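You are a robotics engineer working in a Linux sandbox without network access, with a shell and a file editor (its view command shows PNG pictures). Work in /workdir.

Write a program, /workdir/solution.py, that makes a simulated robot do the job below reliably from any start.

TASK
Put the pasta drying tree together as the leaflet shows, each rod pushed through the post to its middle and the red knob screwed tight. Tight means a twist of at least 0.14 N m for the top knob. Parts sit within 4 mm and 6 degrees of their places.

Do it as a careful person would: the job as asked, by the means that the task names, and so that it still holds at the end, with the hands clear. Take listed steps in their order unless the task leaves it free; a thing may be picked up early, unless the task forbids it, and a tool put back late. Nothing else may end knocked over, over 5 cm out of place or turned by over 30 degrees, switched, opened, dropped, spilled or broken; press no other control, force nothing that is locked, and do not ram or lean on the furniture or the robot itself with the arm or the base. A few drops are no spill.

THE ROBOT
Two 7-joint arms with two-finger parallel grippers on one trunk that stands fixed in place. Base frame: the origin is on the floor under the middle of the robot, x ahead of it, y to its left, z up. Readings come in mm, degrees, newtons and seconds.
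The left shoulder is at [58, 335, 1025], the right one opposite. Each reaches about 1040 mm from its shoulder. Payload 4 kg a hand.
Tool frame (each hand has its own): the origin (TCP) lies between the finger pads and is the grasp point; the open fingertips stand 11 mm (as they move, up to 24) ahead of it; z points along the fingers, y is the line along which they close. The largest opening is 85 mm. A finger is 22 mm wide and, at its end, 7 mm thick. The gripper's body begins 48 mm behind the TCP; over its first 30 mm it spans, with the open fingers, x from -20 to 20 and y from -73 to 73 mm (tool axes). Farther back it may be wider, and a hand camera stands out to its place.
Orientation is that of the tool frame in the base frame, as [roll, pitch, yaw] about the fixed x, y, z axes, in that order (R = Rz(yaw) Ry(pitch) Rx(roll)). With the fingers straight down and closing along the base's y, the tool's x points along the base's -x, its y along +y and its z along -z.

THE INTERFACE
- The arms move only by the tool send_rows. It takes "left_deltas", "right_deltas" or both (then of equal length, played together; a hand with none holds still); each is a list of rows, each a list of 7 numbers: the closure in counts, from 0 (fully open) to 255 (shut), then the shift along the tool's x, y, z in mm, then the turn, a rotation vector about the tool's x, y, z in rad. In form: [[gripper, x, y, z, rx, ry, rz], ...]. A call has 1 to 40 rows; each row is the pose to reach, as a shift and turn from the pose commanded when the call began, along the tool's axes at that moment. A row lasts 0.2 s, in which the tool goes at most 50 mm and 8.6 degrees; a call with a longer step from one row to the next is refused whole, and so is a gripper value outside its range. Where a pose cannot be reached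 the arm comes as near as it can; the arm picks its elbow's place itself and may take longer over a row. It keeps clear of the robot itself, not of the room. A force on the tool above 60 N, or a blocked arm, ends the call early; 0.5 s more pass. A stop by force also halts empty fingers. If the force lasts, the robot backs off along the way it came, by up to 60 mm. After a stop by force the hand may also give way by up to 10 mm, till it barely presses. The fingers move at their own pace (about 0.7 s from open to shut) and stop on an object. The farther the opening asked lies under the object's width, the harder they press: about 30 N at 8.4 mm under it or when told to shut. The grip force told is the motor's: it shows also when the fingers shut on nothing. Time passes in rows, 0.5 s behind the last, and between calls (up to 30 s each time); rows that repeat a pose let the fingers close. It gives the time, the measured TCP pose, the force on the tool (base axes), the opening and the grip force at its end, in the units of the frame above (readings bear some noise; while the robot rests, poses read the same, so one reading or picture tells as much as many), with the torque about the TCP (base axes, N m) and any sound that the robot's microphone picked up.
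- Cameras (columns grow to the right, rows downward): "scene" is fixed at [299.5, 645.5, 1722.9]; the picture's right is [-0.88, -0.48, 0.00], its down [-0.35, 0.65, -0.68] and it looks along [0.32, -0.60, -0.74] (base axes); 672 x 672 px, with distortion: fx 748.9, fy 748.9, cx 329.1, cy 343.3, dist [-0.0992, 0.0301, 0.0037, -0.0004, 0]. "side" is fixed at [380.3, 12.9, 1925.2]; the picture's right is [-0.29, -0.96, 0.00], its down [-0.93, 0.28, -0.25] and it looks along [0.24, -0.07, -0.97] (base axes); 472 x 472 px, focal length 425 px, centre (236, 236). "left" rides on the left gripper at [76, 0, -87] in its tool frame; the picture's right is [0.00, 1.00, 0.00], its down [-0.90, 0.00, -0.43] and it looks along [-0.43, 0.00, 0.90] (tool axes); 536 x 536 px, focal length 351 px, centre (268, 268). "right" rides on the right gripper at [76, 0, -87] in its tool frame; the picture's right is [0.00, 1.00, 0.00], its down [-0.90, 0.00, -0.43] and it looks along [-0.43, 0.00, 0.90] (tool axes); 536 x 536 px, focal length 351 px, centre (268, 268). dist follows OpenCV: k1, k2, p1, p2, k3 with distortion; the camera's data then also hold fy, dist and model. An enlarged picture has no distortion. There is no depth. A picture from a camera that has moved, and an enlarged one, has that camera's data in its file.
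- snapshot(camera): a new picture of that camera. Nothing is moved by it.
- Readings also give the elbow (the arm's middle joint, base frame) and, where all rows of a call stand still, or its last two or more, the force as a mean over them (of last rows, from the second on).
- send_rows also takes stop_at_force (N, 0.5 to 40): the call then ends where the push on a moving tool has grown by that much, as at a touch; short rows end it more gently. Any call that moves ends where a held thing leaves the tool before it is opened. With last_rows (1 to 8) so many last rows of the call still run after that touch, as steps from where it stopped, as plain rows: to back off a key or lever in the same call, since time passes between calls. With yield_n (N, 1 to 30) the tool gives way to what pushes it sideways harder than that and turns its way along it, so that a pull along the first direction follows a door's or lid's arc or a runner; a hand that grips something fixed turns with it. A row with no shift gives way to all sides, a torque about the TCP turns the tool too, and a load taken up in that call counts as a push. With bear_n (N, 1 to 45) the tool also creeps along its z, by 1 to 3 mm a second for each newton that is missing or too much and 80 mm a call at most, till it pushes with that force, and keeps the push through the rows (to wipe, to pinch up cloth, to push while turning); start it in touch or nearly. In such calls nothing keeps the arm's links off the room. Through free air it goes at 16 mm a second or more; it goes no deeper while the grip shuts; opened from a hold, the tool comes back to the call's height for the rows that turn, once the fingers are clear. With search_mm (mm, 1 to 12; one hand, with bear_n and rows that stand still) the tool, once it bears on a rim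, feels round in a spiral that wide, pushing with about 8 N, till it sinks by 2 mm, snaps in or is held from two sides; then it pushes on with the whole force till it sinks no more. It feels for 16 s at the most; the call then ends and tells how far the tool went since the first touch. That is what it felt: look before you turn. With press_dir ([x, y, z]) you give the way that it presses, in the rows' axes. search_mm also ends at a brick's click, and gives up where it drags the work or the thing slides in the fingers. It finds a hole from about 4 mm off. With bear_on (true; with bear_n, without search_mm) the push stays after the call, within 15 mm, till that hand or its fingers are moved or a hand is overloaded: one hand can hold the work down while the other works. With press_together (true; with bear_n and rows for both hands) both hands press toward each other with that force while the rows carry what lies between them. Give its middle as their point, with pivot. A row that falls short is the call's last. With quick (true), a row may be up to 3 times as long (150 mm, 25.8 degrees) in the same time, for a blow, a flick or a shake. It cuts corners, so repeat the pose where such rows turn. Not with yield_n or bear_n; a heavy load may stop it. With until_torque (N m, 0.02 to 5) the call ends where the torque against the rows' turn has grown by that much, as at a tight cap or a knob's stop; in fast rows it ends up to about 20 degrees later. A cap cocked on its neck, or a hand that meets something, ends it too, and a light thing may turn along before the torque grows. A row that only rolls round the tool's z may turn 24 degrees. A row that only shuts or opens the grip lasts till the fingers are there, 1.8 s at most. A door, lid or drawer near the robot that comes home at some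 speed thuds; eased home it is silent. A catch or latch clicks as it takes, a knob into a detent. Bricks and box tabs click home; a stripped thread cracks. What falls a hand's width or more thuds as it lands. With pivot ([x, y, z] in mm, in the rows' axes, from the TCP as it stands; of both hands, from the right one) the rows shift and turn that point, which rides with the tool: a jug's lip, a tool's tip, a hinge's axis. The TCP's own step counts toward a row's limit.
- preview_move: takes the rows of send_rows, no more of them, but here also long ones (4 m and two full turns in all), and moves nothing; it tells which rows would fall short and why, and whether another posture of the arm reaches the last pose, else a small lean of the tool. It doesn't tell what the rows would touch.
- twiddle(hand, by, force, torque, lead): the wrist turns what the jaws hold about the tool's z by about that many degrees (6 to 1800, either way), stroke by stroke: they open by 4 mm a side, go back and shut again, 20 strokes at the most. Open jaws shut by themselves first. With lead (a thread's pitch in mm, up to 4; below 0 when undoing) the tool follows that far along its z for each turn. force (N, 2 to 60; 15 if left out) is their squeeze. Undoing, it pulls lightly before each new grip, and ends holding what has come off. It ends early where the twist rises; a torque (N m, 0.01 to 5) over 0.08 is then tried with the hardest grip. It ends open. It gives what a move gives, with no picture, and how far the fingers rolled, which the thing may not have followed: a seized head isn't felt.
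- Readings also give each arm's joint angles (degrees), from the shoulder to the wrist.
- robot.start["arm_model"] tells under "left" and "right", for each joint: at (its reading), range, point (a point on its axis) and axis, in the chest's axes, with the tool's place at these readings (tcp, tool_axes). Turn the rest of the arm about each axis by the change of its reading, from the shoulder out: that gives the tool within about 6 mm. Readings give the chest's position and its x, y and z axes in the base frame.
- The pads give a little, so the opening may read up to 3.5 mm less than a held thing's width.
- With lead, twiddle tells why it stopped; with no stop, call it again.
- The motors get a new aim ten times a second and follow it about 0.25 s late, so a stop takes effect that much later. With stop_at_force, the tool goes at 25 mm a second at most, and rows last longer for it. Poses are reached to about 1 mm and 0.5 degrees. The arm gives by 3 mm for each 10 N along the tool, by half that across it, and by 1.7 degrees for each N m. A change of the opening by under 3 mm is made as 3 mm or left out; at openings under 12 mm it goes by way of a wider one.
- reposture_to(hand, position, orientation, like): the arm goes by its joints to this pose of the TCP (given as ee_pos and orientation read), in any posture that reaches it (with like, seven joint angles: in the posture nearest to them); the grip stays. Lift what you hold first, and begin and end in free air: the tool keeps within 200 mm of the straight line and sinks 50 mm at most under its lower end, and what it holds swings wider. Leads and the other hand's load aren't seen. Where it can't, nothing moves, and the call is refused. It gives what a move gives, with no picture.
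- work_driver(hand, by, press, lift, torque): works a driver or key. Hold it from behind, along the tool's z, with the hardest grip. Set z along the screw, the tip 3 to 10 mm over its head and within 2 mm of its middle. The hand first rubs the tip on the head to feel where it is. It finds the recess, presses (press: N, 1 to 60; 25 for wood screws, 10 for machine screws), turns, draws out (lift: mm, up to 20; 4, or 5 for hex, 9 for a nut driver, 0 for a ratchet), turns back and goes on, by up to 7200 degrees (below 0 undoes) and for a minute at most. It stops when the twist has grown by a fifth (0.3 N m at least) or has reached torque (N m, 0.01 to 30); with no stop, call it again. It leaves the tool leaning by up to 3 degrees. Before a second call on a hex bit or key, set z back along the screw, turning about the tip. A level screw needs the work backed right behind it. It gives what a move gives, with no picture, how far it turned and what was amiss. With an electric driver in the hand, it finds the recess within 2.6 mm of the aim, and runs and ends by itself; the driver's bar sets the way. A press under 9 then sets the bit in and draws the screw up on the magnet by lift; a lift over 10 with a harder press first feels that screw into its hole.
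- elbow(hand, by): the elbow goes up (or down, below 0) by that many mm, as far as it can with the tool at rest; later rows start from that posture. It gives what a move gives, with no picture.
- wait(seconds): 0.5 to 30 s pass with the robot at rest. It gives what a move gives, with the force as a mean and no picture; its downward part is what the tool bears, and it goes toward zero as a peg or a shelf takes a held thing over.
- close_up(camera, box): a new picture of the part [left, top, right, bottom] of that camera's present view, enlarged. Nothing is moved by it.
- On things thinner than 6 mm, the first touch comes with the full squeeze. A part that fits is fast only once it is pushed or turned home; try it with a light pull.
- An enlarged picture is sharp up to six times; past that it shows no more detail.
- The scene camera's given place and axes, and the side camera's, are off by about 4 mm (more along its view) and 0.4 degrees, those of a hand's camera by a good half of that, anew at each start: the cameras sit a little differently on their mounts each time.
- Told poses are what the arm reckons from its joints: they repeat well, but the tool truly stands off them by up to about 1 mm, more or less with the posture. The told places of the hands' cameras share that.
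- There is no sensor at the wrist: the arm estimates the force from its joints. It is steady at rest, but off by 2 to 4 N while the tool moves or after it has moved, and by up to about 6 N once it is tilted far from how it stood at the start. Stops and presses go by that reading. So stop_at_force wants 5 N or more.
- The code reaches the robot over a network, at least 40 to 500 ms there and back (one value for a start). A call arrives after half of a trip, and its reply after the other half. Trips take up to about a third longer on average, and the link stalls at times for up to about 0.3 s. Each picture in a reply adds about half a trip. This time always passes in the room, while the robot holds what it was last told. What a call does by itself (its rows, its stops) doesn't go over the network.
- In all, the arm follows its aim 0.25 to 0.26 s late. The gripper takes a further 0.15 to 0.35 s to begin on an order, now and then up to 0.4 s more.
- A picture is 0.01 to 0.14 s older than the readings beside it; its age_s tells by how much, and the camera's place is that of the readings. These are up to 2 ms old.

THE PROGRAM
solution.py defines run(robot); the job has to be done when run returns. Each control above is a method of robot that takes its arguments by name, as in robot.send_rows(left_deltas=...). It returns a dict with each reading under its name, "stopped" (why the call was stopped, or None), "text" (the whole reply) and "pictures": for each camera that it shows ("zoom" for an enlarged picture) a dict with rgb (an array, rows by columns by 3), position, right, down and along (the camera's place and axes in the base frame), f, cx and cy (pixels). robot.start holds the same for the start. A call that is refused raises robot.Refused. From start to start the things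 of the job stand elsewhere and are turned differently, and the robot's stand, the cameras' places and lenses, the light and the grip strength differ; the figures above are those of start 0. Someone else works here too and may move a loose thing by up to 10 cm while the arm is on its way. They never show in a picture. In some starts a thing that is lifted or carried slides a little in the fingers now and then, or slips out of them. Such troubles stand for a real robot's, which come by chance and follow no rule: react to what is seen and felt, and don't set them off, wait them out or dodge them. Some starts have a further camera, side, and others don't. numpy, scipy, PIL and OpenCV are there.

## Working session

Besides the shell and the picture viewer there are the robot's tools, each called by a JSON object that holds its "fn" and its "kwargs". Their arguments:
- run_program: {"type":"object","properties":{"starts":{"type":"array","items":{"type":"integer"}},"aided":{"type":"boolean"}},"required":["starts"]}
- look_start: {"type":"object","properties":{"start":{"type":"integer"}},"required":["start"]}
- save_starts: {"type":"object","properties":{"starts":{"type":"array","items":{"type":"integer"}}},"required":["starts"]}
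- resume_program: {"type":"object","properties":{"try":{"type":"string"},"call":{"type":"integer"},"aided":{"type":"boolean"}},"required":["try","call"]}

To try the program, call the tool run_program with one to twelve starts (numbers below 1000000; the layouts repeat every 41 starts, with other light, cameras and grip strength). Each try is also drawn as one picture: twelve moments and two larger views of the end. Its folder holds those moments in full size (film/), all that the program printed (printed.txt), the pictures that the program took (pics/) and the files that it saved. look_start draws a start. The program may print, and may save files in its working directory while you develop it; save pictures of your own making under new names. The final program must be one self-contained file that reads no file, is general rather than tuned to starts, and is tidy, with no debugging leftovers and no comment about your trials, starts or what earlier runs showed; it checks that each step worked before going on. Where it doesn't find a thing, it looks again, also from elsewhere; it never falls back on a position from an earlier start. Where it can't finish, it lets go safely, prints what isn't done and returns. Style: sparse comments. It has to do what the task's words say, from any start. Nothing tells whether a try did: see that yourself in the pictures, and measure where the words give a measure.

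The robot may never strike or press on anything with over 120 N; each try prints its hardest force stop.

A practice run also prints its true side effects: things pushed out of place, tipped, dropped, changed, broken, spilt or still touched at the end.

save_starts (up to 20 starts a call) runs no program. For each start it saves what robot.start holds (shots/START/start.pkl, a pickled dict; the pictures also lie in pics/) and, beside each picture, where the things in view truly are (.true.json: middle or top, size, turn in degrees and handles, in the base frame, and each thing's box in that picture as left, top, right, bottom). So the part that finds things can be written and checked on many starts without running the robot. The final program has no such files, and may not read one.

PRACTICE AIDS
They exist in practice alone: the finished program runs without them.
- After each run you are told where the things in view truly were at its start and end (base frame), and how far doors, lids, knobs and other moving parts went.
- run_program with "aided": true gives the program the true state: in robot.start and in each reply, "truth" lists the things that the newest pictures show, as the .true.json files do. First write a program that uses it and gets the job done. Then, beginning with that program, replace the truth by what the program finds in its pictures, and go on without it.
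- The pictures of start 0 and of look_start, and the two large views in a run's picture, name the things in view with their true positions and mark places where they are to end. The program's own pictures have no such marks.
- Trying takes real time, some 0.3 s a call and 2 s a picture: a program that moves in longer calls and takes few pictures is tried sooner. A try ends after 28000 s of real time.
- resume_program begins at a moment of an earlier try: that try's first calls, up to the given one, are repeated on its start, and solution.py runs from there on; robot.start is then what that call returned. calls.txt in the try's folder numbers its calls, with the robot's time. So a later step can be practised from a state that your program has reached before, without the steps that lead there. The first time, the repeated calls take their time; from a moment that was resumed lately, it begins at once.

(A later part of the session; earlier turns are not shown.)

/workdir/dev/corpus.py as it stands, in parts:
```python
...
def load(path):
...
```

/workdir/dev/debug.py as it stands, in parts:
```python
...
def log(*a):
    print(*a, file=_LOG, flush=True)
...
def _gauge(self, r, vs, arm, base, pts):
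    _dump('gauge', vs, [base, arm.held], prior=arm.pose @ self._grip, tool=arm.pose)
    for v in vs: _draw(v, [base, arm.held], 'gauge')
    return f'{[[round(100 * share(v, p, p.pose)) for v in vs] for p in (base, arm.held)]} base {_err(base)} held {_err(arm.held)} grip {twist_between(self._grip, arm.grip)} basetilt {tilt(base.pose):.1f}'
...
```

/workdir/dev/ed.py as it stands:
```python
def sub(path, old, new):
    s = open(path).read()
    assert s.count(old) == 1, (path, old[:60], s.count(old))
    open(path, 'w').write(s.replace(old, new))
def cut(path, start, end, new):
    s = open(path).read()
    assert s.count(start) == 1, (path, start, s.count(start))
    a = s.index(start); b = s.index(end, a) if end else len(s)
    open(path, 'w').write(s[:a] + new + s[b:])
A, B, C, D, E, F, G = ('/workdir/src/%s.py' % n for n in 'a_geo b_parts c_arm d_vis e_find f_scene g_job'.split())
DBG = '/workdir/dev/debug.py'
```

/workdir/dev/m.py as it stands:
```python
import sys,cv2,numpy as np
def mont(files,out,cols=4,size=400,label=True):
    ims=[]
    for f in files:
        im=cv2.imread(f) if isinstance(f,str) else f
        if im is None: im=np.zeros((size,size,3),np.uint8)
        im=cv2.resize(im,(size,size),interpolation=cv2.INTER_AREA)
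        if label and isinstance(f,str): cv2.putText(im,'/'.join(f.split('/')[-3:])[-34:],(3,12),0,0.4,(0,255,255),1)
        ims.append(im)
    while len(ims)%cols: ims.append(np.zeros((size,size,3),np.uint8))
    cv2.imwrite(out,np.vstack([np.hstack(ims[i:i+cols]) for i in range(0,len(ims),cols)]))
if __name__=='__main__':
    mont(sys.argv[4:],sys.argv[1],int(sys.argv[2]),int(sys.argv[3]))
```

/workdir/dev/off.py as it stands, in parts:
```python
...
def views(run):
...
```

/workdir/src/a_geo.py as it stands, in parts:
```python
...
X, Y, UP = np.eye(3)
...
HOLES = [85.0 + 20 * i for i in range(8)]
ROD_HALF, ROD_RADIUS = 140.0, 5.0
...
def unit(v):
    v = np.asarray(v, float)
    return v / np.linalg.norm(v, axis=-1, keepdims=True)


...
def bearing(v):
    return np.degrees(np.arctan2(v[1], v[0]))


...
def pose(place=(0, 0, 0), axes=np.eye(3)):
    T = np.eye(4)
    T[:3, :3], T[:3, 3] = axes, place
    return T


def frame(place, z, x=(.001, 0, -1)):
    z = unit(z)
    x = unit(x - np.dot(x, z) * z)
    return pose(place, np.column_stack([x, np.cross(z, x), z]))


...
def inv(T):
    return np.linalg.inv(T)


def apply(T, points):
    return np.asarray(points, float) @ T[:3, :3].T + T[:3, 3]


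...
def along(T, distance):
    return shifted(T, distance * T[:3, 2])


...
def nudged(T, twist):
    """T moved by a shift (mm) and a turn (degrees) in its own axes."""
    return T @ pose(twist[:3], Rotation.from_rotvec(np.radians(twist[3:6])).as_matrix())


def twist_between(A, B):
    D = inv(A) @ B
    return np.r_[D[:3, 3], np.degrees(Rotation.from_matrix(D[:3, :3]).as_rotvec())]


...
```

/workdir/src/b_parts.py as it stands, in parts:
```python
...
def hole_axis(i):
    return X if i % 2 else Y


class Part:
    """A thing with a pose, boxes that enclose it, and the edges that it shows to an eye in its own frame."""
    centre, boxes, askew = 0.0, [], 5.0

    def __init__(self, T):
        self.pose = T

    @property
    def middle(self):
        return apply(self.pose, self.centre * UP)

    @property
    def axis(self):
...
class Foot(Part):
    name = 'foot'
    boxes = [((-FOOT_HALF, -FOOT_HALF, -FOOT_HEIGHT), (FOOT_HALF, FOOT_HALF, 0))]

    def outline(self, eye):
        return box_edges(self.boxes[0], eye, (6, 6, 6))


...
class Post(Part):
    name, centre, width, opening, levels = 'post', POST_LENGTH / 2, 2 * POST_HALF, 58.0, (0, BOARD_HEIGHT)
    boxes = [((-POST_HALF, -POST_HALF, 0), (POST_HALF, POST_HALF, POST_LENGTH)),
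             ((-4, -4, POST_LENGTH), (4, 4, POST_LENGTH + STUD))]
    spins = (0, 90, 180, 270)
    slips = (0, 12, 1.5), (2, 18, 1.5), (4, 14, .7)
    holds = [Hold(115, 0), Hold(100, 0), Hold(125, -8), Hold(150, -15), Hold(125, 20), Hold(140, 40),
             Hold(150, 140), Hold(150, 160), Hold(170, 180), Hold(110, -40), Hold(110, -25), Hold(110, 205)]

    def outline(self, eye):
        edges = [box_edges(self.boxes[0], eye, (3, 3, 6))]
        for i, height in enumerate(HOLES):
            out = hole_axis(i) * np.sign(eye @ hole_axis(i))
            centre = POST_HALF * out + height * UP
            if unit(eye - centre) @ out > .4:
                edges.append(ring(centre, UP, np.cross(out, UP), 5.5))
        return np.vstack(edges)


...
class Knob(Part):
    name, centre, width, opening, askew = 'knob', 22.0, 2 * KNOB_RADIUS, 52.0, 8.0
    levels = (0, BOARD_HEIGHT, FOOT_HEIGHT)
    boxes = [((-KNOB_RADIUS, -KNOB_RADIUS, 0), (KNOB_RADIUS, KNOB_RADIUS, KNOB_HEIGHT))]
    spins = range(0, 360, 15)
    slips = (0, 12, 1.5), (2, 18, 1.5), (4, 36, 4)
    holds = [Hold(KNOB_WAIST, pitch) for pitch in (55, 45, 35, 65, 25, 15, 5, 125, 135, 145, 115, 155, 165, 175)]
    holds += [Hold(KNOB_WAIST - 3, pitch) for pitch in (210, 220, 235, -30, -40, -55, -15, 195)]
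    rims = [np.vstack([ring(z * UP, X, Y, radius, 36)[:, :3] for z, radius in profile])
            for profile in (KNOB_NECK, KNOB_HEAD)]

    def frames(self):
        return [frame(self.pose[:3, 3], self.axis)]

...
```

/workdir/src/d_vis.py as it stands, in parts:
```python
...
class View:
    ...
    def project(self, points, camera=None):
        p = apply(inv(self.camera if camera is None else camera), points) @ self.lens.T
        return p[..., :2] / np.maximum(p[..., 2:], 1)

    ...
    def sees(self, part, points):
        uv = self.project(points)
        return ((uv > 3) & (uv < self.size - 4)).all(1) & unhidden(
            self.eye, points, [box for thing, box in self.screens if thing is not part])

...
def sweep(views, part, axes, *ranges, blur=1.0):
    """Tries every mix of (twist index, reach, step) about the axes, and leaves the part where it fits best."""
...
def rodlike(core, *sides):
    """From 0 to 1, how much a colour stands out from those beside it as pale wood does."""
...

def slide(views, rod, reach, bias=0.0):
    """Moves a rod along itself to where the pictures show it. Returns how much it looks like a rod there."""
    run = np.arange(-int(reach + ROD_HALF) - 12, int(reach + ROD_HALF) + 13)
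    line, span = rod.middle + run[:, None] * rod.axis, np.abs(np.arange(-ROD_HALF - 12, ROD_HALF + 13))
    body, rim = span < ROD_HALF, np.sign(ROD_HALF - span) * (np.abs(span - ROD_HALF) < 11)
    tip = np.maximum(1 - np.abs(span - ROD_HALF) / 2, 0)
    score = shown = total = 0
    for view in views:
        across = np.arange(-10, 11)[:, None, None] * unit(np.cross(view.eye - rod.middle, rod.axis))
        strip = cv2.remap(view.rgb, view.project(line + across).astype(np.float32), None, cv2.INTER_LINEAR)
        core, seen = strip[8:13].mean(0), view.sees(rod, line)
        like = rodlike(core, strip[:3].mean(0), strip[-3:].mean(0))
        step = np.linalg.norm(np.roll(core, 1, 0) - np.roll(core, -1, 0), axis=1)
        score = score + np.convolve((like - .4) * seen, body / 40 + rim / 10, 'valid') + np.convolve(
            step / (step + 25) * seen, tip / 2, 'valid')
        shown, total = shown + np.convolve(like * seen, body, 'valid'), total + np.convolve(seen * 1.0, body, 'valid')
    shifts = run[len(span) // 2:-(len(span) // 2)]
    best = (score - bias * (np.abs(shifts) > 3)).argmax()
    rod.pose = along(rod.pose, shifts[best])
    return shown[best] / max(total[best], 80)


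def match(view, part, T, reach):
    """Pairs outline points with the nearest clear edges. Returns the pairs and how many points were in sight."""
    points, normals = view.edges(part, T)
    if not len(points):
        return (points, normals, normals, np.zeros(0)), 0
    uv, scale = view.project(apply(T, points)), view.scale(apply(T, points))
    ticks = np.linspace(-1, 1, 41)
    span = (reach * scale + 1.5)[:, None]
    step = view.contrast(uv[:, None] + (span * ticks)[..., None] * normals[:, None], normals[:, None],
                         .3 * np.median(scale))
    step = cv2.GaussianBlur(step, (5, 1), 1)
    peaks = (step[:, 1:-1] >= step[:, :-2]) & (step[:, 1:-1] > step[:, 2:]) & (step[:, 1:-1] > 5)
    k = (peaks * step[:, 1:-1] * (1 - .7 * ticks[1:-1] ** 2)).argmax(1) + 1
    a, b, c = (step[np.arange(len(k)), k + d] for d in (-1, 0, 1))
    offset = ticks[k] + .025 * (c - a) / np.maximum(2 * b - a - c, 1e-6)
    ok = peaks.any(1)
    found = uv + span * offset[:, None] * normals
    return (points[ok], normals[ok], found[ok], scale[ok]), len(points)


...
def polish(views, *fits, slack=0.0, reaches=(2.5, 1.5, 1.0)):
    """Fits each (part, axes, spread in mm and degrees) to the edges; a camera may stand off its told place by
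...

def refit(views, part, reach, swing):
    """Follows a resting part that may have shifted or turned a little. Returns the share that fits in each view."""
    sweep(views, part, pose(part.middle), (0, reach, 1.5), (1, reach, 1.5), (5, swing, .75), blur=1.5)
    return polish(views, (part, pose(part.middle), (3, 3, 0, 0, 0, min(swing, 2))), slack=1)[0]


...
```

```bash
cd /workdir && cut -c1-200 runs/025_start3/printed.txt | sed "s/truth.*drille',//" | head -52; grep -i "sound\|crack" runs/025_start3/log.txt | head
```

```text
first 20.247820049945577 base [711.2  65.3 997.1] 35.3
foot 9.48 0.66  -172.0, [711.0, 65.0, 877.0])]
0 0 Mz -0.07 [0.26, -0.4, -0.06] [-2.4  0.5 -1.8] lag [ 0.3 -0.5  0.1 -0.2  0.1  0.2] foot 9.46 0.64  -172.0, [711.0, 65.0, 877.0])] []
0 1 Mz 0.18 [0.41, -0.38, 0.16] [-3.4 -1.  -0.6] lag [ 0.1 -0.2  0.2 -0.1  0.3 -0. ] foot 9.52 0.64  -172.0, [711.0, 65.0, 877.0])] []
0 2 Mz 0.0 [-0.01, -0.32, 0.02] [-3.4  1.5  0.1] lag [ 0.6 -0.   0.6 -0.2  0.   0.4] foot 9.46 0.64  -172.0, [711.0, 65.0, 877.0])] []
0 3 Mz -0.14 [-0.06, -0.22, -0.14] [-2.1  1.  -1.7] lag [ 0.4 -0.2  0.3  0.   0.1 -0. ] foot 9.48 0.63  -172.0, [711.0, 65.0, 877.0])] []
0 4 Mz 0.09 [0.03, -0.4, 0.09] [-2.1  1.2 -2.1] lag [ 0.2 -0.5  0.1 -0.   0.3 -0.1] foot 9.49 0.64  -172.0, [711.0, 65.0, 877.0])] []
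0 5 Mz -0.06 [0.1, -0.19, -0.06] [-1.2  0.6 -1.7] lag [ 0.7 -0.2  0.3 -0.1  0.2  0.2] foot 9.47 0.64  -172.0, [711.0, 65.0, 877.0])] []
0 6 Mz 0.05 [0.11, 0.02, 0.06] [-0.9  0.   0.9] lag [ 0.5 -0.3  0.2 -0.   0.2  0.2] foot 9.49 0.64  -172.0, [711.0, 65.0, 877.0])] []
0 7 Mz 0.1 [-0.13, -0.05, 0.09] [-1.4  1.2  0.2] lag [ 0.5 -0.6  0.2 -0.1  0.2  0.1] foot 9.51 0.63  -172.0, [711.0, 65.0, 877.0])] []
0 8 Mz -0.01 [-0.35, 0.09, -0.02] [-0.6  2.6  0.4] lag [-0.1 -0.5 -0.   0.   0.3  0.1] foot 9.47 0.64  -172.0, [711.0, 65.0, 877.0])] []
0 9 Mz 0.22 [-0.13, -0.09, 0.23] [-1.1  1.5 -0.1] lag [ 0.  -0.4 -0.2  0.2  0.3  0. ] foot 9.46 0.64  -172.0, [711.0, 65.0, 877.0])] []
open [-0.4  0.   0.1] foot 9.49 0.66  -172.0, [711.0, 64.0, 877.0])]
shut [ 0.3 -0.1 -0. ] foot 9.49 0.63  -172.0, [711.0, 65.0, 877.0])]
1 0 Mz 0.18 [0.34, -0.14, 0.17] [-3.6 -2.8  1. ] lag [ 0.5  0.2  0.1 -0.4  0.1 -0. ] foot 9.47 0.65  -172.0, [711.0, 65.0, 877.0])] []
1 1 Mz -0.05 [0.26, -0.31, -0.06] [-3.1 -0.2 -0.3] lag [ 0.7  0.1  0.4 -0.3  0.1 -0.1] foot 9.48 0.64  -172.0, [711.0, 65.0, 877.0])] []
1 2 Mz 0.02 [0.09, -0.04, 0.14] [-2.   0.   0.5] lag [ 0.5 -0.2  0.2 -0.2  0.2 -0.4] foot 9.49 0.63  -172.0, [711.0, 65.0, 877.0])] []
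1 3 Mz 0.12 [0.22, -0.06, 0.12] [-0.9 -0.4  0.4] lag [ 1.  -0.1  0.1 -0.2  0.  -0.3] foot 9.52 0.63  -172.0, [711.0, 65.0, 877.0])] []
1 4 Mz 0.12 [-0.19, -0.36, 0.1] [-3.2  1.1 -0.1] lag [ 0.7 -0.2  0.  -0.3  0.1 -0.1] foot 9.48 0.64  -172.0, [711.0, 65.0, 877.0])] []
1 5 Mz 0.08 [-0.11, -0.11, 0.05] [-1.9  1.6  0.3] lag [ 0.9 -0.7  0.3 -0.3  0.2 -0.3] foot 9.39 0.63  -172.0, [711.0, 65.0, 877.0])] []
1 6 Mz 0.12 [-0.19, -0.31, 0.12] [-4.   0.  -0.1] lag [ 0.9 -1.   0.1 -0.3  0.2 -0.3] foot 9.42 0.64  -172.0, [711.0, 65.0, 877.0])] []
1 7 Mz 0.09 [-0.08, -0.12, 0.11] [-1.2  1.2  0.4] lag [ 0.3 -0.4 -0.2 -0.4  0.4  0. ] foot 9.42 0.64  -172.0, [711.0, 65.0, 877.0])] []
1 8 Mz 0.23 [-0.25, -0.3, 0.2] [-2.5  1.3  0.4] lag [ 0.7 -0.8 -0.1 -0.1  0.4 -0.3] foot 9.40 0.63  -172.0, [711.0, 65.0, 877.0])] []
1 9 Mz 0.45 [-0.12, -0.23, 0.43] [-2.9  1.6  1.2] lag [ 0.1 -0.8 -0.2  0.   0.4 -0.3] foot 9.47 0.63  -172.0, [711.0, 65.0, 877.0])] []
open [-0.1 -0.2  0.1] foot 9.50 0.65  -172.0, [711.0, 64.0, 877.0])]
shut [-0.1 -0.2 -0.1] foot 9.48 0.65  -172.0, [711.0, 64.0, 877.0])]
2 0 Mz 0.35 [0.14, -0.05, 0.3] [-1.3 -0.3 -0.1] lag [ 0.8  0.5  0.6 -0.2  0.  -0.3] foot 9.50 0.65  -172.0, [711.0, 65.0, 877.0])] []
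2 1 Mz 0.44 [0.07, 0.03, 0.44] [-1.1 -0.7  0.4] lag [ 1.1  0.   0.9  0.1  0.1 -0.5] foot 9.45 0.65  -172.0, [711.0, 65.0, 877.0])] []
2 2 Mz 0.55 [-0.03, 0.15, 0.52] [ 0.3 -0.4  0.6] lag [ 0.8  0.4  1.1  0.2  0.3 -0.6] foot 9.40 0.65  -172.0, [710.0, 65.0, 877.0])] []
2 3 Mz 0.33 [-0.04, -0.18, 0.3] [-1.3  0.2 -0.5] lag [ 0.7  0.1  1.  -0.1  0.  -0.1] foot 9.45 0.65  -172.0, [710.0, 65.0, 877.0])] []
2 4 Mz 0.38 [-0.4, -0.34, 0.39] [-2.2  1.9 -0.1] lag [ 0.7 -0.3  1.1  0.2  0.2 -0.6] foot 9.42 0.67  -172.0, [711.0, 65.0, 877.0])] []
2 5 Mz 0.51 [-0.32, -0.15, 0.48] [-2.1  1.8 -0.6] lag [ 0.9 -0.6  1.   0.3  0.1 -0.6] foot 9.44 0.66  -172.0, [711.0, 65.0, 877.0])] []
2 6 Mz 0.45 [-0.03, -0.26, 0.46] [-3.5  0.9 -0.5] lag [ 0.9 -0.6  0.6  0.1  0.2 -0.3] foot 12.49 0.32  -172.0, [711.0, 65.0, 877.0])] []
2 7 Mz 0.5 [-0.24, 0.15, 0.49] [-0.7  1.6 -0.8] lag [ 1.  -0.7  0.3  0.2  0.  -0.5] foot 7.32 0.54  -172.0, [711.0, 65.0, 877.0])] []
2 8 Mz 0.29 [-0.36, 0.05, 0.27] [-0.6  1.4 -0.1] lag [ 0.6 -0.9  0.1  0.2  0.2 -0.6] foot 6.99 0.49  -172.0, [711.0, 65.0, 877.0])] []
2 9 Mz 0.33 [-0.27, -0.11, 0.3] [-1.5  1.9  0.8] lag [ 0.9 -0.4  0.4 -0.1  0.2 -0.2] foot 6.82 0.46  -172.0, [711.0, 65.0, 877.0])] []
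open [-0.2  0.  -0. ] foot 7.14 0.54  -172.0, [711.0, 64.0, 877.0])]
shut [ 0.1 -0.1 -0.1] foot 7.16 0.53  -172.0, [711.0, 64.0, 877.0])]
3 0 Mz 0.18 [0.11, -0.3, 0.17] [-2.6  0.7  0.6] lag [ 0.5  0.8  0.6  0.   0.  -0.5] foot 6.73 0.53  -172.0, [711.0, 64.0, 877.0])] []
3 1 Mz 0.41 [0.37, -0.32, 0.41] [-2.3 -1.7  0.8] lag [ 0.6  0.5  0.7  0.3  0.1 -0.5] foot 6.72 0.52  -172.0, [711.0, 64.0, 877.0])] []
3 2 Mz 0.52 [0.16, -0.05, 0.5] [-1.9  0.3  0.9] lag [ 1.1  0.4  1.2  0.2  0.  -0.8] foot 6.74 0.52  -172.0, [711.0, 65.0, 877.0])] []
3 3 Mz 0.21 [0.04, 0.12, 0.31] [-1.2  0.5  1.2] lag [ 1.3 -0.1  1.  -0.1  0.  -0.4] foot 7.01 0.51  -172.0, [710.0, 65.0, 877.0])] []
3 4 Mz 0.15 [-0.34, 0.03, 0.16] [-0.3  1.2 -1. ] lag [ 1.1 -0.5  0.6  0.1  0.1 -0.6] foot 6.96 0.49  -172.0, [710.0, 65.0, 877.0])] []
3 5 Mz 0.42 [-0.05, -0.15, 0.43] [-0.6  0.3  0.2] lag [ 1.6 -0.3  0.7  0.1  0.2 -0.6] foot 7.02 0.48  -172.0, [711.0, 65.0, 877.0])] []
3 6 Mz 0.35 [0.02, 0.01, 0.33] [-2.   1.1  1.8] lag [ 1.4 -0.4  0.5  0.   0.1 -0.2] foot 7.11 0.51  -172.0, [711.0, 65.0, 877.0])] []
3 7 Mz 0.53 [0.1, -0.22, 0.47] [-2.1  0.9  2.1] lag [ 0.7 -0.4  0.   0.1  0.1 -0.7] foot 7.11 0.50  -172.0, [711.0, 65.0, 877.0])] []
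3 8 Mz 0.68 [-0.07, -0.27, 0.66] [-3.   0.   0.3] lag [ 0.8 -0.2  0.7  0.   0.2 -0.6] foot 6.96 0.51  -172.0, [711.0, 65.0, 877.0])] []
3 9 Mz 0.44 [-0.35, -0.31, 0.44] [-3.5  0.2 -0.6] lag [ 0.4 -0.9  0.1 -0.1  0.2 -0.5] foot 7.11 0.50  -172.0, [711.0, 65.0, 877.0])] []
open [-0.2 -0.2  0.2] foot 7.01 0.49  -172.0, [711.0, 64.0, 877.0])]
shut [ 0.3 -0.2  0.1] foot 7.01 0.54  -172.0, [711.0, 64.0, 877.0])]
short None [ 641.2 -127.6 1583.7] asked [ 641.8 -127.2 1913.2] ['time: 843.7', 'right hand out of reach, approached as far as the arm can: row 15 (row 15: joint 4 at its end (1 is at the shoulder); sh
back None [ 0.3 -0.3 -0.4  0.   0.  -0. ] ['time: 846.1', "right joints allow a turn about the tool's z of: [90.0, -260.0]"]
```

```bash
cd /workdir && python3 dev/m.py /tmp/a.png 3 420 runs/025_start3/v030_foot.jpg runs/025_start3/v032_foot.jpg runs/025_start3/v034_foot.jpg
```

```text
(no output)
```

View /tmp/a.png

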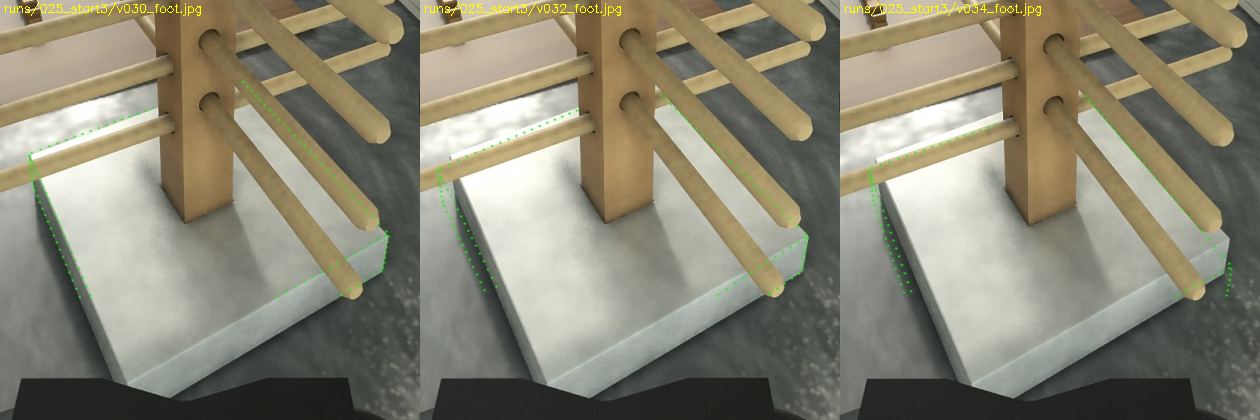

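```bash
cd /workdir/dev && cp -r ../src /workdir/dev/old/src_024 && python3 - <<'P'
from ed import *
cut(D, 'def slide(views', 'def match(', '''def slide(view, rod, reach, bias):
    """Moves a rod along itself to where a picture shows two ends and no break between them."""
    half = int(ROD_HALF)
    run, span = np.arange(-reach - half - 8, reach + half + 9), np.abs(np.arange(-half - 8, half + 9)) - half
    line = rod.middle + run[:, None] * rod.axis
    across = np.arange(-10, 11)[:, None, None] * unit(np.cross(view.eye - rod.middle, rod.axis))
    strip = cv2.remap(view.rgb, view.project(line + across).astype(np.float32), None, cv2.INTER_LINEAR)
    seen = np.convolve(view.sees(rod, line), np.ones(7), 'same') == 7
    soft = np.log(cv2.GaussianBlur(strip, (0, 0), 1)[7:14] + 20)
    change = np.roll(soft, 2, 1) - np.roll(soft, -2, 1)
    change = np.linalg.norm(change - .75 * change.mean(2, keepdims=True), axis=2).mean(0)
    breaks = np.maximum(1.5 * change / (change + .06) - .5, 0) * seen
    wood = (rodlike(strip[8:13].mean(0), strip[:3].mean(0), strip[-3:].mean(0)) - .3) * seen
    ends = np.clip(1 - np.abs(span + .5) / 3, 0, 1) / 3 - (span < -6) / 6
    score = np.convolve(breaks, ends, 'valid') + .015 * np.convolve(wood, span < 0, 'valid')
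    shifts = np.arange(-reach, reach + 1)
    rod.pose = along(rod.pose, shifts[(score - bias * np.minimum(np.abs(shifts) / 8, 1)).argmax()])


''')
P
cat > t_meas.py <<'E'
from corpus import *
import itertools
cases = []
for f in sorted(glob.glob('/workdir/runs/024_*/d*_rods.pkl')):
    d = load(f); v = d['views'][0]; post = d['parts'][0]
    tp = d['truth'].get('drilled post')
    if not tp: continue
    for i, rod in zip(d['idx'], d['parts'][1:]):
        hole = post.pose @ frame(HOLES[i] * UP, hole_axis(i))
        ts = [np.array(t['centre']) for t in d['truth'].get('drying rod', []) if abs(t['centre'][2] - hole[2, 3]) < 6]
        if not ts: continue
        true = (ts[0] - tp[0]['centre']) @ hole[:3, 2]
        s = unit(hole[:3, 3] - v.eye)
        cases.append((d['path'], v, post, rod, hole, true, np.degrees(np.arcsin(abs(s @ hole[:3, 2]))), -np.degrees(np.arcsin(s[2]))))
print(len(cases))
def meas(v, post, rod, hole, prior, sw, spread):
    rod.pose = along(hole, prior)
    sweep([v], rod, hole, *sw)
    slide(v, rod, 30, .3)
    hub = along(rod.pose, (hole[:3, 3] - rod.middle) @ rod.axis)
    sh = polish([v], (rod, hub, spread))[0, 0]
    return (rod.middle - hole[:3, 3]) @ hole[:3, 2], sh
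res = []
for sw, spread in (
    (((0, 1.5, .5), (4, 2, .25)), (.5, .2, 2, .2, .5, 0)),
    (((0, 1.5, .5), (4, 2, .25)), (.5, .2, 2, 1.2, .25, 0)),
    (((0, 1.5, .5), (3, 3, .4)), (.5, .2, 2, 1.2, .25, 0)),
    (((0, 1.5, .5), (3, 3, .5), (4, .5, .5)), (.5, .5, 2, 1.5, .3, 0)),
    (((0, 1.5, .5), (3, 3, .5), (4, 1, .5)), (.7, .7, 3, 1.5, .6, 0))):
    r = np.array([meas(v, post, rod, hole, true * (abs(true) > 10), sw, spread) + (true,) for _, v, post, rod, hole, true, *_ in cases])
    e = r[:, 0] - r[:, 2]; res.append(np.c_[e, r[:, 1]])
    print(spread, 'rms', np.sqrt(np.mean(np.minimum(e ** 2, 16))).round(2), 'worst', np.sort(np.abs(e))[-6:], 'share', np.sort(r[:, 1])[:5])
for c, *r in zip(cases, *res):
    if max(abs(x[0]) for x in r) > 1.7: print(c[0], 'true %.1f obl %.0f el %.0f' % c[5:], *r)
E
python3 t_meas.py
```

```text
61
(0.5, 0.2, 2, 0.2, 0.5, 0) rms 1.03 worst [1.51 1.54 1.58 1.76 3.09 7.55] share [0.75 0.76 0.76 0.76 0.78]
(0.5, 0.2, 2, 1.2, 0.25, 0) rms 1.13 worst [1.66 1.7  1.71 3.25 3.61 7.53] share [0.75 0.77 0.78 0.8  0.81]
(0.5, 0.2, 2, 1.2, 0.25, 0) rms 1.02 worst [1.56 1.62 1.84 2.12 3.25 7.66] share [0.75 0.76 0.79 0.79 0.82]
(0.5, 0.5, 2, 1.5, 0.3, 0) rms 1.36 worst [ 2.15  2.59  2.69  3.58  4.14 11.44] share [0.76 0.79 0.79 0.81 0.81]
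(0.7, 0.7, 3, 1.5, 0.6, 0) rms 1.38 worst [ 2.44  2.65  2.81  3.51  3.8  13.56] share [0.77 0.78 0.8  0.81 0.82]
024_start1/d117_rods.pkl true 3.0 obl 1 el 35 [-0.97  0.92] [-0.99  0.92] [-1.02  0.92] [-1.58  0.92] [-2.01  0.93]
024_start1/d118_rods.pkl true 1.2 obl 0 el 32 [0.89 0.94] [0.87 0.94] [-1.37  0.84] [-2.15  0.84] [-0.22  0.89]
024_start1/d119_rods.pkl true 1.0 obl 0 el 32 [0.91 0.95] [0.88 0.95] [-1.84  0.84] [-1.83  0.84] [-1.78  0.84]
024_start1/d125_rods.pkl true -0.9 obl 13 el 21 [1.23 0.83] [1.56 0.9 ] [1.41 0.9 ] [1.71 0.89] [1.68 0.9 ]
024_start1/d144_rods.pkl true -1.1 obl 25 el 20 [0.88 0.89] [0.79 0.89] [0.73 0.92] [2.59 0.84] [2.65 0.84]
024_start3/d034_rods.pkl true -2.0 obl 33 el 16 [1.44 0.95] [3.25 0.9 ] [3.25 0.9 ] [3.58 0.88] [3.51 0.88]
024_start7/d022_rods.pkl true 1.5 obl 0 el 14 [-3.09  0.83] [-3.61  0.85] [-1.56  0.84] [-2.69  0.82] [-2.44  0.85]
024_start7/d036_rods.pkl true -2.2 obl 15 el 15 [0.04 0.88] [-0.27  0.89] [-0.23  0.89] [4.14 0.81] [3.8  0.84]
024_start7/d055_rods.pkl true 42.3 obl 0 el 20 [-0.07  0.88] [-0.1   0.88] [-2.12  0.86] [-1.69  0.89] [-1.13  0.88]
024_start7/d089_rods.pkl true -0.3 obl 13 el 20 [7.55 0.97] [7.53 0.97] [7.66 0.97] [11.44  0.88] [13.56  0.88]
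024_start7/d150_rods.pkl true -0.1 obl 14 el 17 [0.03 0.95] [-0.18  0.95] [-0.18  0.95] [-0.17  0.95] [-2.81  0.96]
024_start7/d151_rods.pkl true 1.3 obl 0 el 23 [-1.01  0.91] [-1.24  0.91] [-0.72  0.9 ] [-1.8   0.93] [-1.8   0.93]
024_start7/d151_rods.pkl true 3.4 obl 0 el 17 [0.23 0.99] [-0.01  0.99] [-0.77  0.97] [-2.07  0.97] [-2.23  0.97]
024_start7/d154_rods.pkl true 0.4 obl 1 el 20 [-1.76  0.94] [-1.71  0.96] [-0.11  0.96] [0.04 0.96] [-0.15  0.96]
```

```bash
cd /workdir && python3 dev/m.py /tmp/a.png 3 536 runs/024_start7/v090_rods.jpg runs/024_start7/v023_rods.jpg runs/024_start3/v035_rods.jpg; grep "^measure_rods\|^!! measure" runs/024_start7/log.txt | cut -c1-200
```

```text
measure_rods call 138 t=232.6 cpu 0.1 [[84]] [-1.6] [array([4.8, 0.7, 1.5])]
measure_rods call 161 t=272.3 cpu 0.1 [[76]] [-1.6  0.4] [array([0.9, 1. , 1.5])]
measure_rods call 184 t=312.1 cpu 0.1 [[84]] [-1.6  0.4 -1.7] [array([ 0.8, -1. ,  1.8])]
measure_rods call 212 t=359.0 cpu 0.1 [[83]] [-1.6  0.4 -1.7 -0.9] [array([1.4, 0.5, 1. ])]
measure_rods call 232 t=396.7 cpu 0.1 [[85]] [-1.6  0.4 -1.7 -0.9  0.7] [array([ 0.7, -2.6,  1.3])]
measure_rods call 255 t=431.9 cpu 0.1 [[76]] [ -1.6   0.4  -1.7  -0.9   0.7 122.3] [array([ 9.1, -7.8,  2.2])]
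measure_rods call 267 t=448.4 cpu 0.1 [[71]] [-1.6  0.4 -1.7 -0.9  0.7 93.5] [array([ 33. , -17.5,   2.6])]
measure_rods call 279 t=469.6 cpu 0.1 [[88]] [-1.6  0.4 -1.7 -0.9  0.7 42.1] [array([ 1. , -0. ,  0.1])]
measure_rods call 291 t=487.3 cpu 0.1 [[94]] [-1.6  0.4 -1.7 -0.9  0.7 -0.7] [array([1.7, 0.9, 1.2])]
measure_rods call 311 t=525.3 cpu 0.1 [[97]] [-1.6  0.4 -1.7 -0.9  0.7 -0.7 -0.6] [array([ 0.4, -0.9,  1.3])]
measure_rods call 334 t=564.9 cpu 0.1 [[76]] [-1.6  0.4 -1.7 -0.9  0.7 -0.7 -0.6  1.5] [array([1.9, 0.3, 0.9])]
measure_rods call 490 t=919.5 cpu 0.2 [[83]] [ 3.1  0.4 -1.9 -0.9  2.7 -0.7  2.9  1.5] [array([0.2, 0.5, 2. ]), array([-0.2,  0.5,  1.8]), array([0.1, 0.6, 1.6]), array([-0.1,  0.3,  1. ])]
measure_rods call 502 t=937.5 cpu 0.1 [[75]] [ 0.7  0.4 -1.9 -0.9  2.7 -0.7  2.9  1.5] [array([-1. ,  0.3,  1.9])]
measure_rods call 514 t=954.1 cpu 0.1 [[94]] [ 0.7  0.4 -1.2 -0.9  2.7 -0.7  2.9  1.5] [array([0.2, 2.1, 1.7])]
measure_rods call 526 t=970.9 cpu 0.1 [[84]] [ 0.7  0.4 -1.2 -0.9  0.5 -0.7  2.9  1.5] [array([-0.9,  1. ,  1.9])]
!! measure_rods call 538 t=986.4: the post isn't where it should be
measure_rods call 730 t=1376.6 cpu 0.1 [[77]] [-0.1  0.4 -0.5 -0.9 -0.1 -0.7 -0.   1.5] [array([ 0.6, -0.6,  0.7]), array([ 0.7, -0.4,  0.6]), array([ 0.4, -0.8,  0.5]), array([ 0.3, -1. , -0.1])]
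measure_rods call 733 t=1380.8 cpu 0.1 [[87]] [-0.1  0.2 -0.5  0.4 -0.1  3.7 -0.   4.3] [array([0.5, 0.7, 1.1]), array([ 1.3, -0.1,  1.3]), array([0.5, 1. , 1.3]), array([1. , 1.5, 1. ])]
measure_rods call 745 t=1397.0 cpu 0.1 [[99]] [-0.1  0.2 -0.5  0.4 -0.1 -2.4 -0.   4.3] [array([1.8, 0.7, 1.1])]
measure_rods call 757 t=1411.6 cpu 0.1 [[94]] [-0.1  0.2 -0.5  0.4 -0.1 -0.5 -0.   4.3] [array([2.1, 0.8, 1.1])]
measure_rods call 769 t=1428.2 cpu 0.1 [[95]] [-0.1  0.2 -0.5  0.4 -0.1 -0.5 -0.  -1.4] [array([3.1, 0.7, 1.1])]
```

View /tmp/a.png

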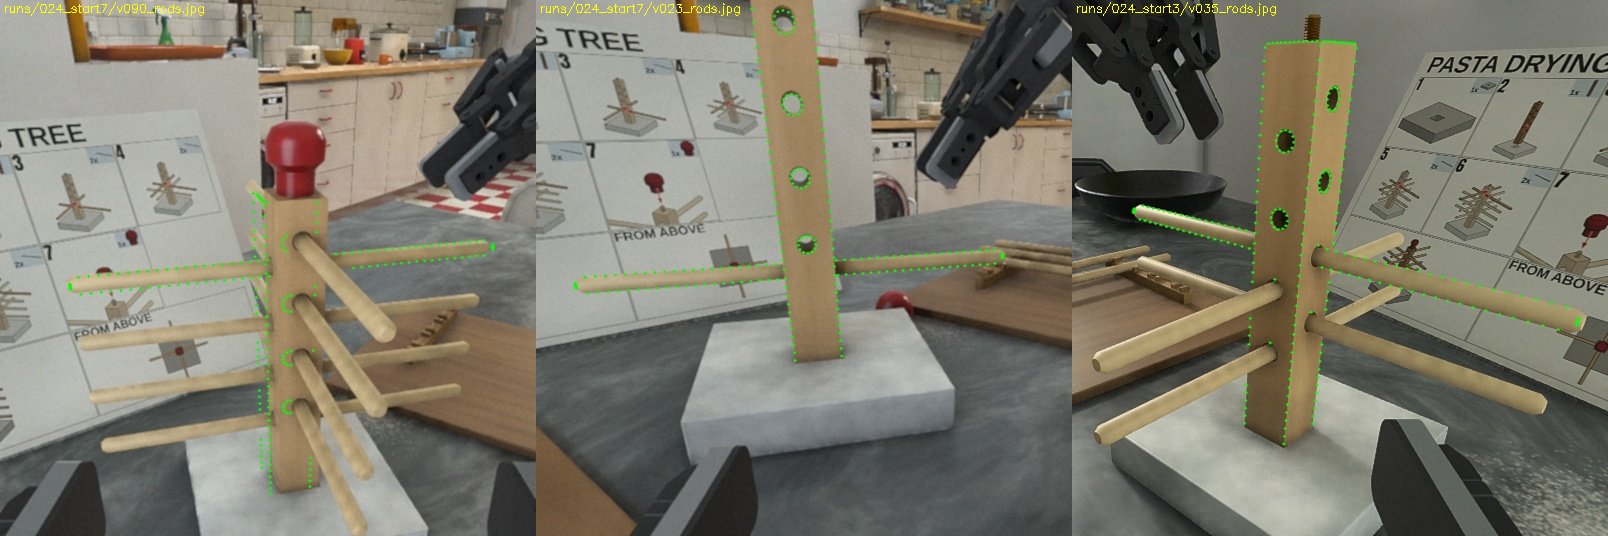

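```bash
cd /workdir && awk '/^measure_rods call 490/{f=1} /^!! check_rods/{if(f) exit} f' runs/024_start7/log.txt | grep -v preview | cut -c1-230 | head -40; cd dev; python3 - <<'P'
from corpus import *
for f in sorted(glob.glob('/workdir/runs/024_start7/d0[89]*_rods.pkl')):
    d=load(f); print(f[-14:], d['parts'][0].pose[:3,3], bearing(d['parts'][0].pose[:3,0]), [(t['centre'],t['yaw']) for k in ('drilled post','marble foot') for t in d['truth'].get(k,[])])
P
```

```text
measure_rods call 490 t=919.5 cpu 0.2 [[83]] [ 3.1  0.4 -1.9 -0.9  2.7 -0.7  2.9  1.5] [array([0.2, 0.5, 2. ]), array([-0.2,  0.5,  1.8]), array([0.1, 0.6, 1.6]), array([-0.1,  0.3,  1. ])]
  494 send r [642.8, -58.5, 833.9] F [-1.3, 1.9, -4.1] M [0.47, -0.41, -0.38] 28.4 [   8   64    8  110 -128   80  171] 
  497 send r [644.0, -56.2, 835.7] F [-3.0, 2.6, -3.3] M [0.6, -0.29, -0.27] 10.1 [   9   63    8  110 -128   78  170] 
watch call 501 t=937.5 cpu 0.1 left wanted -34 got -50/20 q [-78 104 -73 124 176   0 -65]
measure_rods call 502 t=937.5 cpu 0.1 [[75]] [ 0.7  0.4 -1.9 -0.9  2.7 -0.7  2.9  1.5] [array([-1. ,  0.3,  1.9])]
  506 send r [652.2, -44.0, 878.7] F [-1.3, 1.4, -3.9] M [0.34, -0.41, -0.19] 27.7 [  19   43   12  103 -101   39  130] 
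  509 send r [650.2, -45.3, 876.4] F [-1.7, 2.3, -2.6] M [0.12, -0.26, -0.17] 10.1 [  18   43   12  104 -104   40  134] 
watch call 513 t=954.1 cpu 0.1 left wanted -35 got -50/20 q [-77  98 -77 125 172   0 -67]
measure_rods call 514 t=954.1 cpu 0.1 [[94]] [ 0.7  0.4 -1.2 -0.9  2.7 -0.7  2.9  1.5] [array([0.2, 2.1, 1.7])]
  518 send r [648.3, -47.2, 918.2] F [-1.6, 0.2, -4.1] M [0.36, -0.4, -0.24] 27.7 [ 19  38  12 102 -94  39 122] 
  521 send r [649.7, -45.5, 920.3] F [-2.1, 0.8, -3.9] M [0.44, -0.47, -0.42] 10.1 [ 20  38  12 101 -92  38 120] 
watch call 525 t=970.9 cpu 0.1 left wanted -35 got -50/20 q [-76  93 -81 126 167   1 -69]
measure_rods call 526 t=970.9 cpu 0.1 [[84]] [ 0.7  0.4 -1.2 -0.9  0.5 -0.7  2.9  1.5] [array([-0.9,  1. ,  1.9])]
  530 send r [688.2, 10.9, 958.8] F [-1.3, -0.2, -3.9] M [0.47, -0.41, -0.2] 27.7 [ 25  39  13  89 -80  37 101] 
  533 send r [689.6, 12.0, 959.6] F [-0.6, 0.7, -3.7] M [0.21, -0.17, -0.24] 10.1 [ 25  40  14  88 -78  37  98] 
watch call 537 t=986.4 cpu 0.1 left wanted -34 got -50/20 q [-76  88 -85 128 162   2 -71]
!! measure_rods call 538 t=986.4: the post isn't where it should be
/d085_rods.pkl [720.07  58.28 745.96] 145.644759025834 [([720.0, 57.0, 877.0], -124.0), ([719.0, 57.0, 755.0], -34.0)]
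/d086_rods.pkl [719.59  58.03 745.96] 145.32555469419844 [([720.0, 57.0, 877.0], -124.0), ([719.0, 57.0, 755.0], -34.0)]
/d087_rods.pkl [719.9   58.42 745.96] 145.26947829620426 [([720.0, 57.0, 877.0], -124.0), ([719.0, 57.0, 755.0], -34.0)]
/d088_rods.pkl [719.67  58.57 746.  ] 145.55554177184965 [([720.0, 57.0, 877.0], -124.0), ([719.0, 57.0, 755.0], -34.0)]
/d089_rods.pkl [725.22  63.32 746.01] 145.8279161766131 [([720.0, 57.0, 877.0], -124.0), ([719.0, 57.0, 755.0], -34.0)]
```

```bash
cd /workdir/dev && python3 - <<'P'
from ed import *
sub(D, 'def refit(views', '''def track(views, part, axes, spread, *ranges, slack=0.0):
    """Fits a part where it is taken to be, unless a search finds a clearly better place. Returns its shares."""
    told, fits = part.pose, []
    for search in ((), ranges):
        part.pose = told
        sweep(views, part, axes, *search, blur=1.3)
        if isinstance(part, Rod):
            slide(views[0], part, 40, .5)
        shares = polish(views, (part, axes, spread), slack=slack)[0]
        fits.append((shares[0] + shares[1:].sum() / 2 - .08 * bool(search), shares, part.pose))
    _, shares, part.pose = max(fits, key=lambda fit: fit[0])
    return shares


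def fit_held(views, base, part, tool):
    """Fits a part in the jaws together with what it goes into. Returns their shares in the first view."""
    pads = apply(inv(part.pose), along(tool, 12)[:3, 3])[2]
    jaws = frame(apply(part.pose, pads * UP), part.axis, np.cross(tool[:3, 1], part.axis))
    track(views, base, base.pose, base.play, (0, 9, 1), (1, 9, 1), (5, 3, 1), slack=1)
    track(views, part, jaws, part.give, *part.slips, slack=1)
    return polish(views, (base, base.pose, base.play), (part, jaws, part.give), slack=1)[:, 0]


def refit(views''')
sub(B, "    name = 'foot'\n", "    name, play = 'foot', (2, 2, .3, 0, 0, 1)\n")
sub(B, "    centre, boxes, askew = 0.0, [], 5.0\n", "    centre, boxes, askew = 0.0, [], 5.0\n    give = (3, .4, 3, .4, 4, .6)\n")
sub(B, "    spins = (0, 90, 180, 270)\n", "    play = (2, 2, .5, .4, .4, 1)\n    spins = (0, 90, 180, 270)\n")
sub(B, "    spins = range(0, 360, 15)\n", "    give = (3, .4, 3, 2, 4, .6)\n    spins = range(0, 360, 15)\n")
P
cat > t_gauge.py <<'E'
from corpus import *
rng = np.random.default_rng(1)
N = {Foot: ('marble foot', -15), Post: ('drilled post', 131), Rod: ('drying rod', 0), Knob: ('top knob', 20)}
def err(d, part):
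    name, c = N[type(part)]; ts = d['truth'].get(name)
    return min((apply(part.pose, c * UP) - t['centre'] for t in ts), key=np.linalg.norm) if ts else np.full(3, np.nan)
for f in sorted(glob.glob(f'/workdir/runs/{sys.argv[1]}/d*_gauge.pkl')):
    d = load(f); base, part = d['parts']; vs = d['views']; B = base.pose
    part.pose = d['prior']
    sh = fit_held(vs, base, part, d['tool']); ref = part.pose; out = []
    e = err(d, part); eb = err(d, base)
    pads = apply(inv(ref), along(d['tool'], 12)[:3, 3])[2]
    jaws = frame(apply(ref, pads * UP), ref[:3, 2], np.cross(d['tool'][:3, 1], ref[:3, 2]))
    for k in range(4):
        tw = rng.uniform(-1, 1, 6) * [6, 0, 8, 0, 8, 0]
        part.pose = nudged(jaws, tw) @ inv(jaws) @ ref; base.pose = nudged(B, rng.uniform(-1, 1, 6) * [5, 5, 0, 0, 0, 2])
        s = fit_held(vs, base, part, d['tool']); t = twist_between(ref, part.pose)
        ok = np.linalg.norm(t[:2]) < 1.2 and abs(t[2]) < 2.5 and np.linalg.norm(t[3:5]) < (3 if isinstance(part, Knob) else .6)
        out.append('.' if ok else f'[{np.linalg.norm(t[:2]):.0f} {t[2]:.0f} {np.linalg.norm(t[3:5]):.0f}d s{s.min():.2f}]')
    print(d['path'][4:-10], part.name, sh, 'base', eb.round(1), 'held', e.round(1), ''.join(out))
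E
time python3 t_gauge.py '024_*'
```

```text
start1/d008 post [0.99 0.94] base [-1.   1.7 -0.1] held [-1.2  1.1  0.5] ....
start1/d010 post [0.99 0.89] base [-1.   1.9 -0.1] held [-0.7  1.4  1. ] ....
start1/d013 rod [0.8  0.81] base [-0.1 -2.4  0.6] held [-1.4  0.4 -0.4] .[3 -5 5d s0.40].[6 0 2d s0.32]
start1/d015 rod [0.77 0.81] base [-0.9 -1.5  1. ] held [-0.9  0.6 -0. ] .[7 37 1d s0.41].[7 20 9d s0.36]
start1/d017 rod [0.73 0.86] base [-0.  -3.4  0.7] held [-1.5  0.5 -0.1] ...[0 -6 0d s0.72]
start1/d019 rod [0.39 0.76] base [-6.3  0.4 -1.2] held [-1.7  0.2  1.7] [13 35 0d s0.40][9 30 9d s0.24]..
start1/d028 rod [0.74 0.77] base [-0.4 -1.7  0.7] held [-1.3 -0.1 -0.1] [11 35 0d s0.51][4 0 2d s0.38].[10 35 0d s0.52]
start1/d030 rod [0.75 0.81] base [ 0.1 -2.2  0.7] held [-2.7  0.1  0.4] ....
start1/d032 rod [0.73 0.81] base [-0.1 -2.2  0.7] held [-1.5  0.3 -0. ] [11 29 0d s0.47]...
start1/d034 rod [0.74 0.81] base [ 0.1 -2.6  0.5] held [-1.9  0.3  0.2] ....
start1/d036 rod [0.76 0.86] base [ 0.  -2.5  0.5] held [-1.2  0.5  0.6] [0 -4 0d s0.76].[0 -4 0d s0.74].
start1/d038 rod [0.78 0.85] base [-0.2 -2.   0.7] held [-0.5  0.8 -0.4] ....
start1/d040 rod [0.76 0.83] base [-0.5 -1.3  0.9] held [-0.8  0.9 -0.4] ....
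start1/d049 rod [0.75 0.82] base [-0.6 -2.   0.7] held [-1.3  0.4  0.2] .[0 -6 6d s0.36][3 48 3d s0.34][3 -1 6d s0.33]
start1/d051 rod [0.79 0.76] base [-0.1 -1.8  0.6] held [-30.4  -4.2   0.3] ..[0 -3 0d s0.80][0 4 0d s0.69]
start1/d053 rod [0.8  0.73] base [-0.5 -1.3  0.8] held [-0.6 -0.1  0.1] ....
start1/d066 rod [0.77 0.78] base [-0.9 -1.1  0.9] held [-1.6  0.1  0.1] ..[1 -17 7d s0.24].
start1/d068 rod [0.74 0.84] base [-0.4 -2.1  0.9] held [-1.9  0.  -0.3] ....
start1/d070 rod [0.74 0.81] base [-0.4 -1.6  0.9] held [-0.6  0.5 -0.9] [3 -41 5d s0.63].[3 -33 3d s0.42][0 -4 0d s0.69]
start1/d072 rod [0.79 0.84] base [-0.6 -1.2  0.8] held [-1.7  0.5 -0.3] ...[7 -8 5d s0.49]
start1/d085 rod [0.3  0.31] base [-12.2 -49.7   0.5] held [43.2  7.3 20.6] [13 -7 8d s0.30][40 -7 28d s0.29][1 -8 5d s0.30][6 7 0d s0.29]
start1/d098 rod [0.9  0.98] base [-2.7  2.   0.1] held [-2.9  0.3  0.8] ....
start1/d103 rod [0.94 0.91] base [ 0.6  1.5 -0.2] held [-0.2  1.4 -1.2] ....
start1/d109 rod [0.88 0.83] base [-3.   1.6  0. ] held [-3.4  0.5  0.5] ....
start1/d114 rod [0.93 0.99] base [-0.5  2.  -0.2] held [-0.5  2.1  0. ] ....
start1/d122 rod [0.9  0.95] base [-3.   1.5 -0.2] held [-2.4  1.3  0.7] ....
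start1/d134 rod [0.84 0.95] base [-0.1  1.2 -0.1] held [-1.3 -0.  -1.1] ....
start1/d139 rod [0.75 0.84] base [-1.   1.2  0.6] held [-2.5  0.4 -0.5] ....
start1/d141 rod [0.76 0.91] base [-1.2  1.2  0.8] held [-1.9  0.8  0. ] ....
start1/d152 rod [0.88 0.92] base [-0.8  0.5 -0.2] held [-0.8 -0.8  0.3] ....
start1/d162 knob [0.95 1.  ] base [-1.3  0.9 -0.1] held [-0.6  1.7  0.3] ....
start1/d164 knob [0.96 1.  ] base [-0.7  1.9 -0.2] held [-1.   1.2 -0.1] ....
start1/d166 knob [0.92 1.  ] base [-0.9  2.  -0.3] held [-0.8  2.3 -0.3] ....
start1/d168 knob [0.95 1.  ] base [-1.   1.7 -0.3] held [-0.5  1.9  0.1] ....
start1/d170 knob [0.9  0.98] base [-1.1  1.8 -0.2] held [-1.   1.3 -0.1] ....
start1/d186 knob [0.97 1.  ] base [-2.   0.3 -0. ] held [-0.2  1.3 -0.2] ....
start1/d188 knob [0.95 0.97] base [-0.6  1.8 -0.2] held [-0.2  1.3 -0. ] ....
start3/d008 post [1.   0.98] base [0.4 0.5 0. ] held [ 0.6 -0.   2. ] ....
start3/d010 post [1.   0.97] base [0.4 0.6 0.1] held [-0.1  0.1  1.4] ....
start3/d013 rod [0.9  0.89] base [0.7 0.7 0.5] held [ 1.   0.7 -0.3] ....
start3/d018 rod [0.86 0.97] base [2.2 0.8 0.5] held [ 0.4 -0.3  0.4] ....
start3/d024 rod [0.83 0.74] base [ 1.1 -0.2  0.2] held [ 0.3  1.  -0. ] ....
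start3/d029 rod [0.87 0.86] base [0.5 0.2 0.7] held [ 0.   4.3 -0.4] [0 5 0d s0.86]...
start3/d031 rod [0.87 1.  ] base [0.6 0.2 0.6] held [ 0.3 -0.6  0.2] ...[0 -4 0d s0.87]
start3/d036 rod [0.9  0.86] base [0.7 0.3 0.1] held [ 0.8 -0.1  0.3] ....
start3/d041 rod [0.85 0.96] base [0.7 0.5 0.3] held [0.4 0.2 0.9] ....
start3/d046 rod [0.86 0.89] base [0.9 1.  0. ] held [ 1.8  0.5 -0. ] ....
start3/d051 rod [0.8  0.99] base [1.3 0.6 0.3] held [-0.1  0.8  0.6] ....
start3/d056 knob [0.92 0.98] base [ 1.4 -0.5 -0.2] held [0.  0.1 0.6] ....
start3/d058 knob [0.92 0.95] base [ 1.5 -0.4 -0.3] held [ 0.9 -0.  -0. ] ....
start7/d008 post [0.96 0.98] base [ 0.6 -0.7 -0. ] held [ 0.2 -0.6  1.6] ....
start7/d010 post [0.96 0.99] base [ 0.4 -0.8 -0. ] held [-0.1 -0.9  0.8] ....
start7/d013 rod [0.81 0.85] base [ 1.6 -1.3  0.6] held [ 0.5 -0.5  0.7] ....
start7/d015 rod [0.81 0.83] base [ 1.9 -2.3  0.6] held [0.1 0.2 0.5] ....
start7/d017 rod [0.82 0.84] base [ 2.  -2.1  0.6] held [ 0.2 -0.1  1.2] ....
start7/d019 rod [0.83 0.84] base [ 1.5 -1.4  0.7] held [ 0.4 -0.5  1.1] ....
start7/d024 rod [0.93 0.77] base [0.7 0.5 0.7] held [-0.4 -1.4  0.2] ....
start7/d026 rod [0.95 0.79] base [0.8 0.6 0.6] held [ 0.2 -1.4  0.8] ....
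start7/d031 rod [0.79 0.89] base [0.3 0.1 0.9] held [-1.3 -1.5  0.2] ....
start7/d033 rod [0.76 0.88] base [0.1 0.2 0.9] held [-0.7 -2.   0.1] [0 -5 0d s0.71]...
start7/d038 rod [0.9  0.78] base [ 0.2 -0.5  0.6] held [-1.4  1.  -0.2] ....
start7/d043 rod [0.77 0.91] base [ 0.2 -0.3  0.5] held [-0.1  0.   0.9] ....
start7/d048 rod [0.9  0.83] base [-0.3 -1.2  0.7] held [ 0.2 -0.7 -0.1] ....
start7/d050 rod [0.89 0.86] base [-0.4 -0.8  0.6] held [ 0.4 -1.3  0.2] ....
start7/d058 rod [0.66 0.95] base [ 0.4 -0.1  0.5] held [ 0.4 -0.4  0. ] ....
start7/d063 rod [0.76 0.87] base [ 0.4 -1.4  0.7] held [-0.3 -1.1  0.4] ....
start7/d065 rod [0.79 0.9 ] base [ 0.3 -1.4  0.7] held [ 0.2 -1.3 -0. ] ....
start7/d070 knob [0.86 0.91] base [ 0.4  0.3 -0.2] held [ 0.2 -0.7  0.9] ....
start7/d072 knob [0.93 0.91] base [ 0.7  0.5 -0.2] held [-0.1 -0.1  0.3] [1 -0 3d s0.93].[5 0 11d s0.70].
real	1m36.769s
user	1m37.190s
sys	0m1.506s
```

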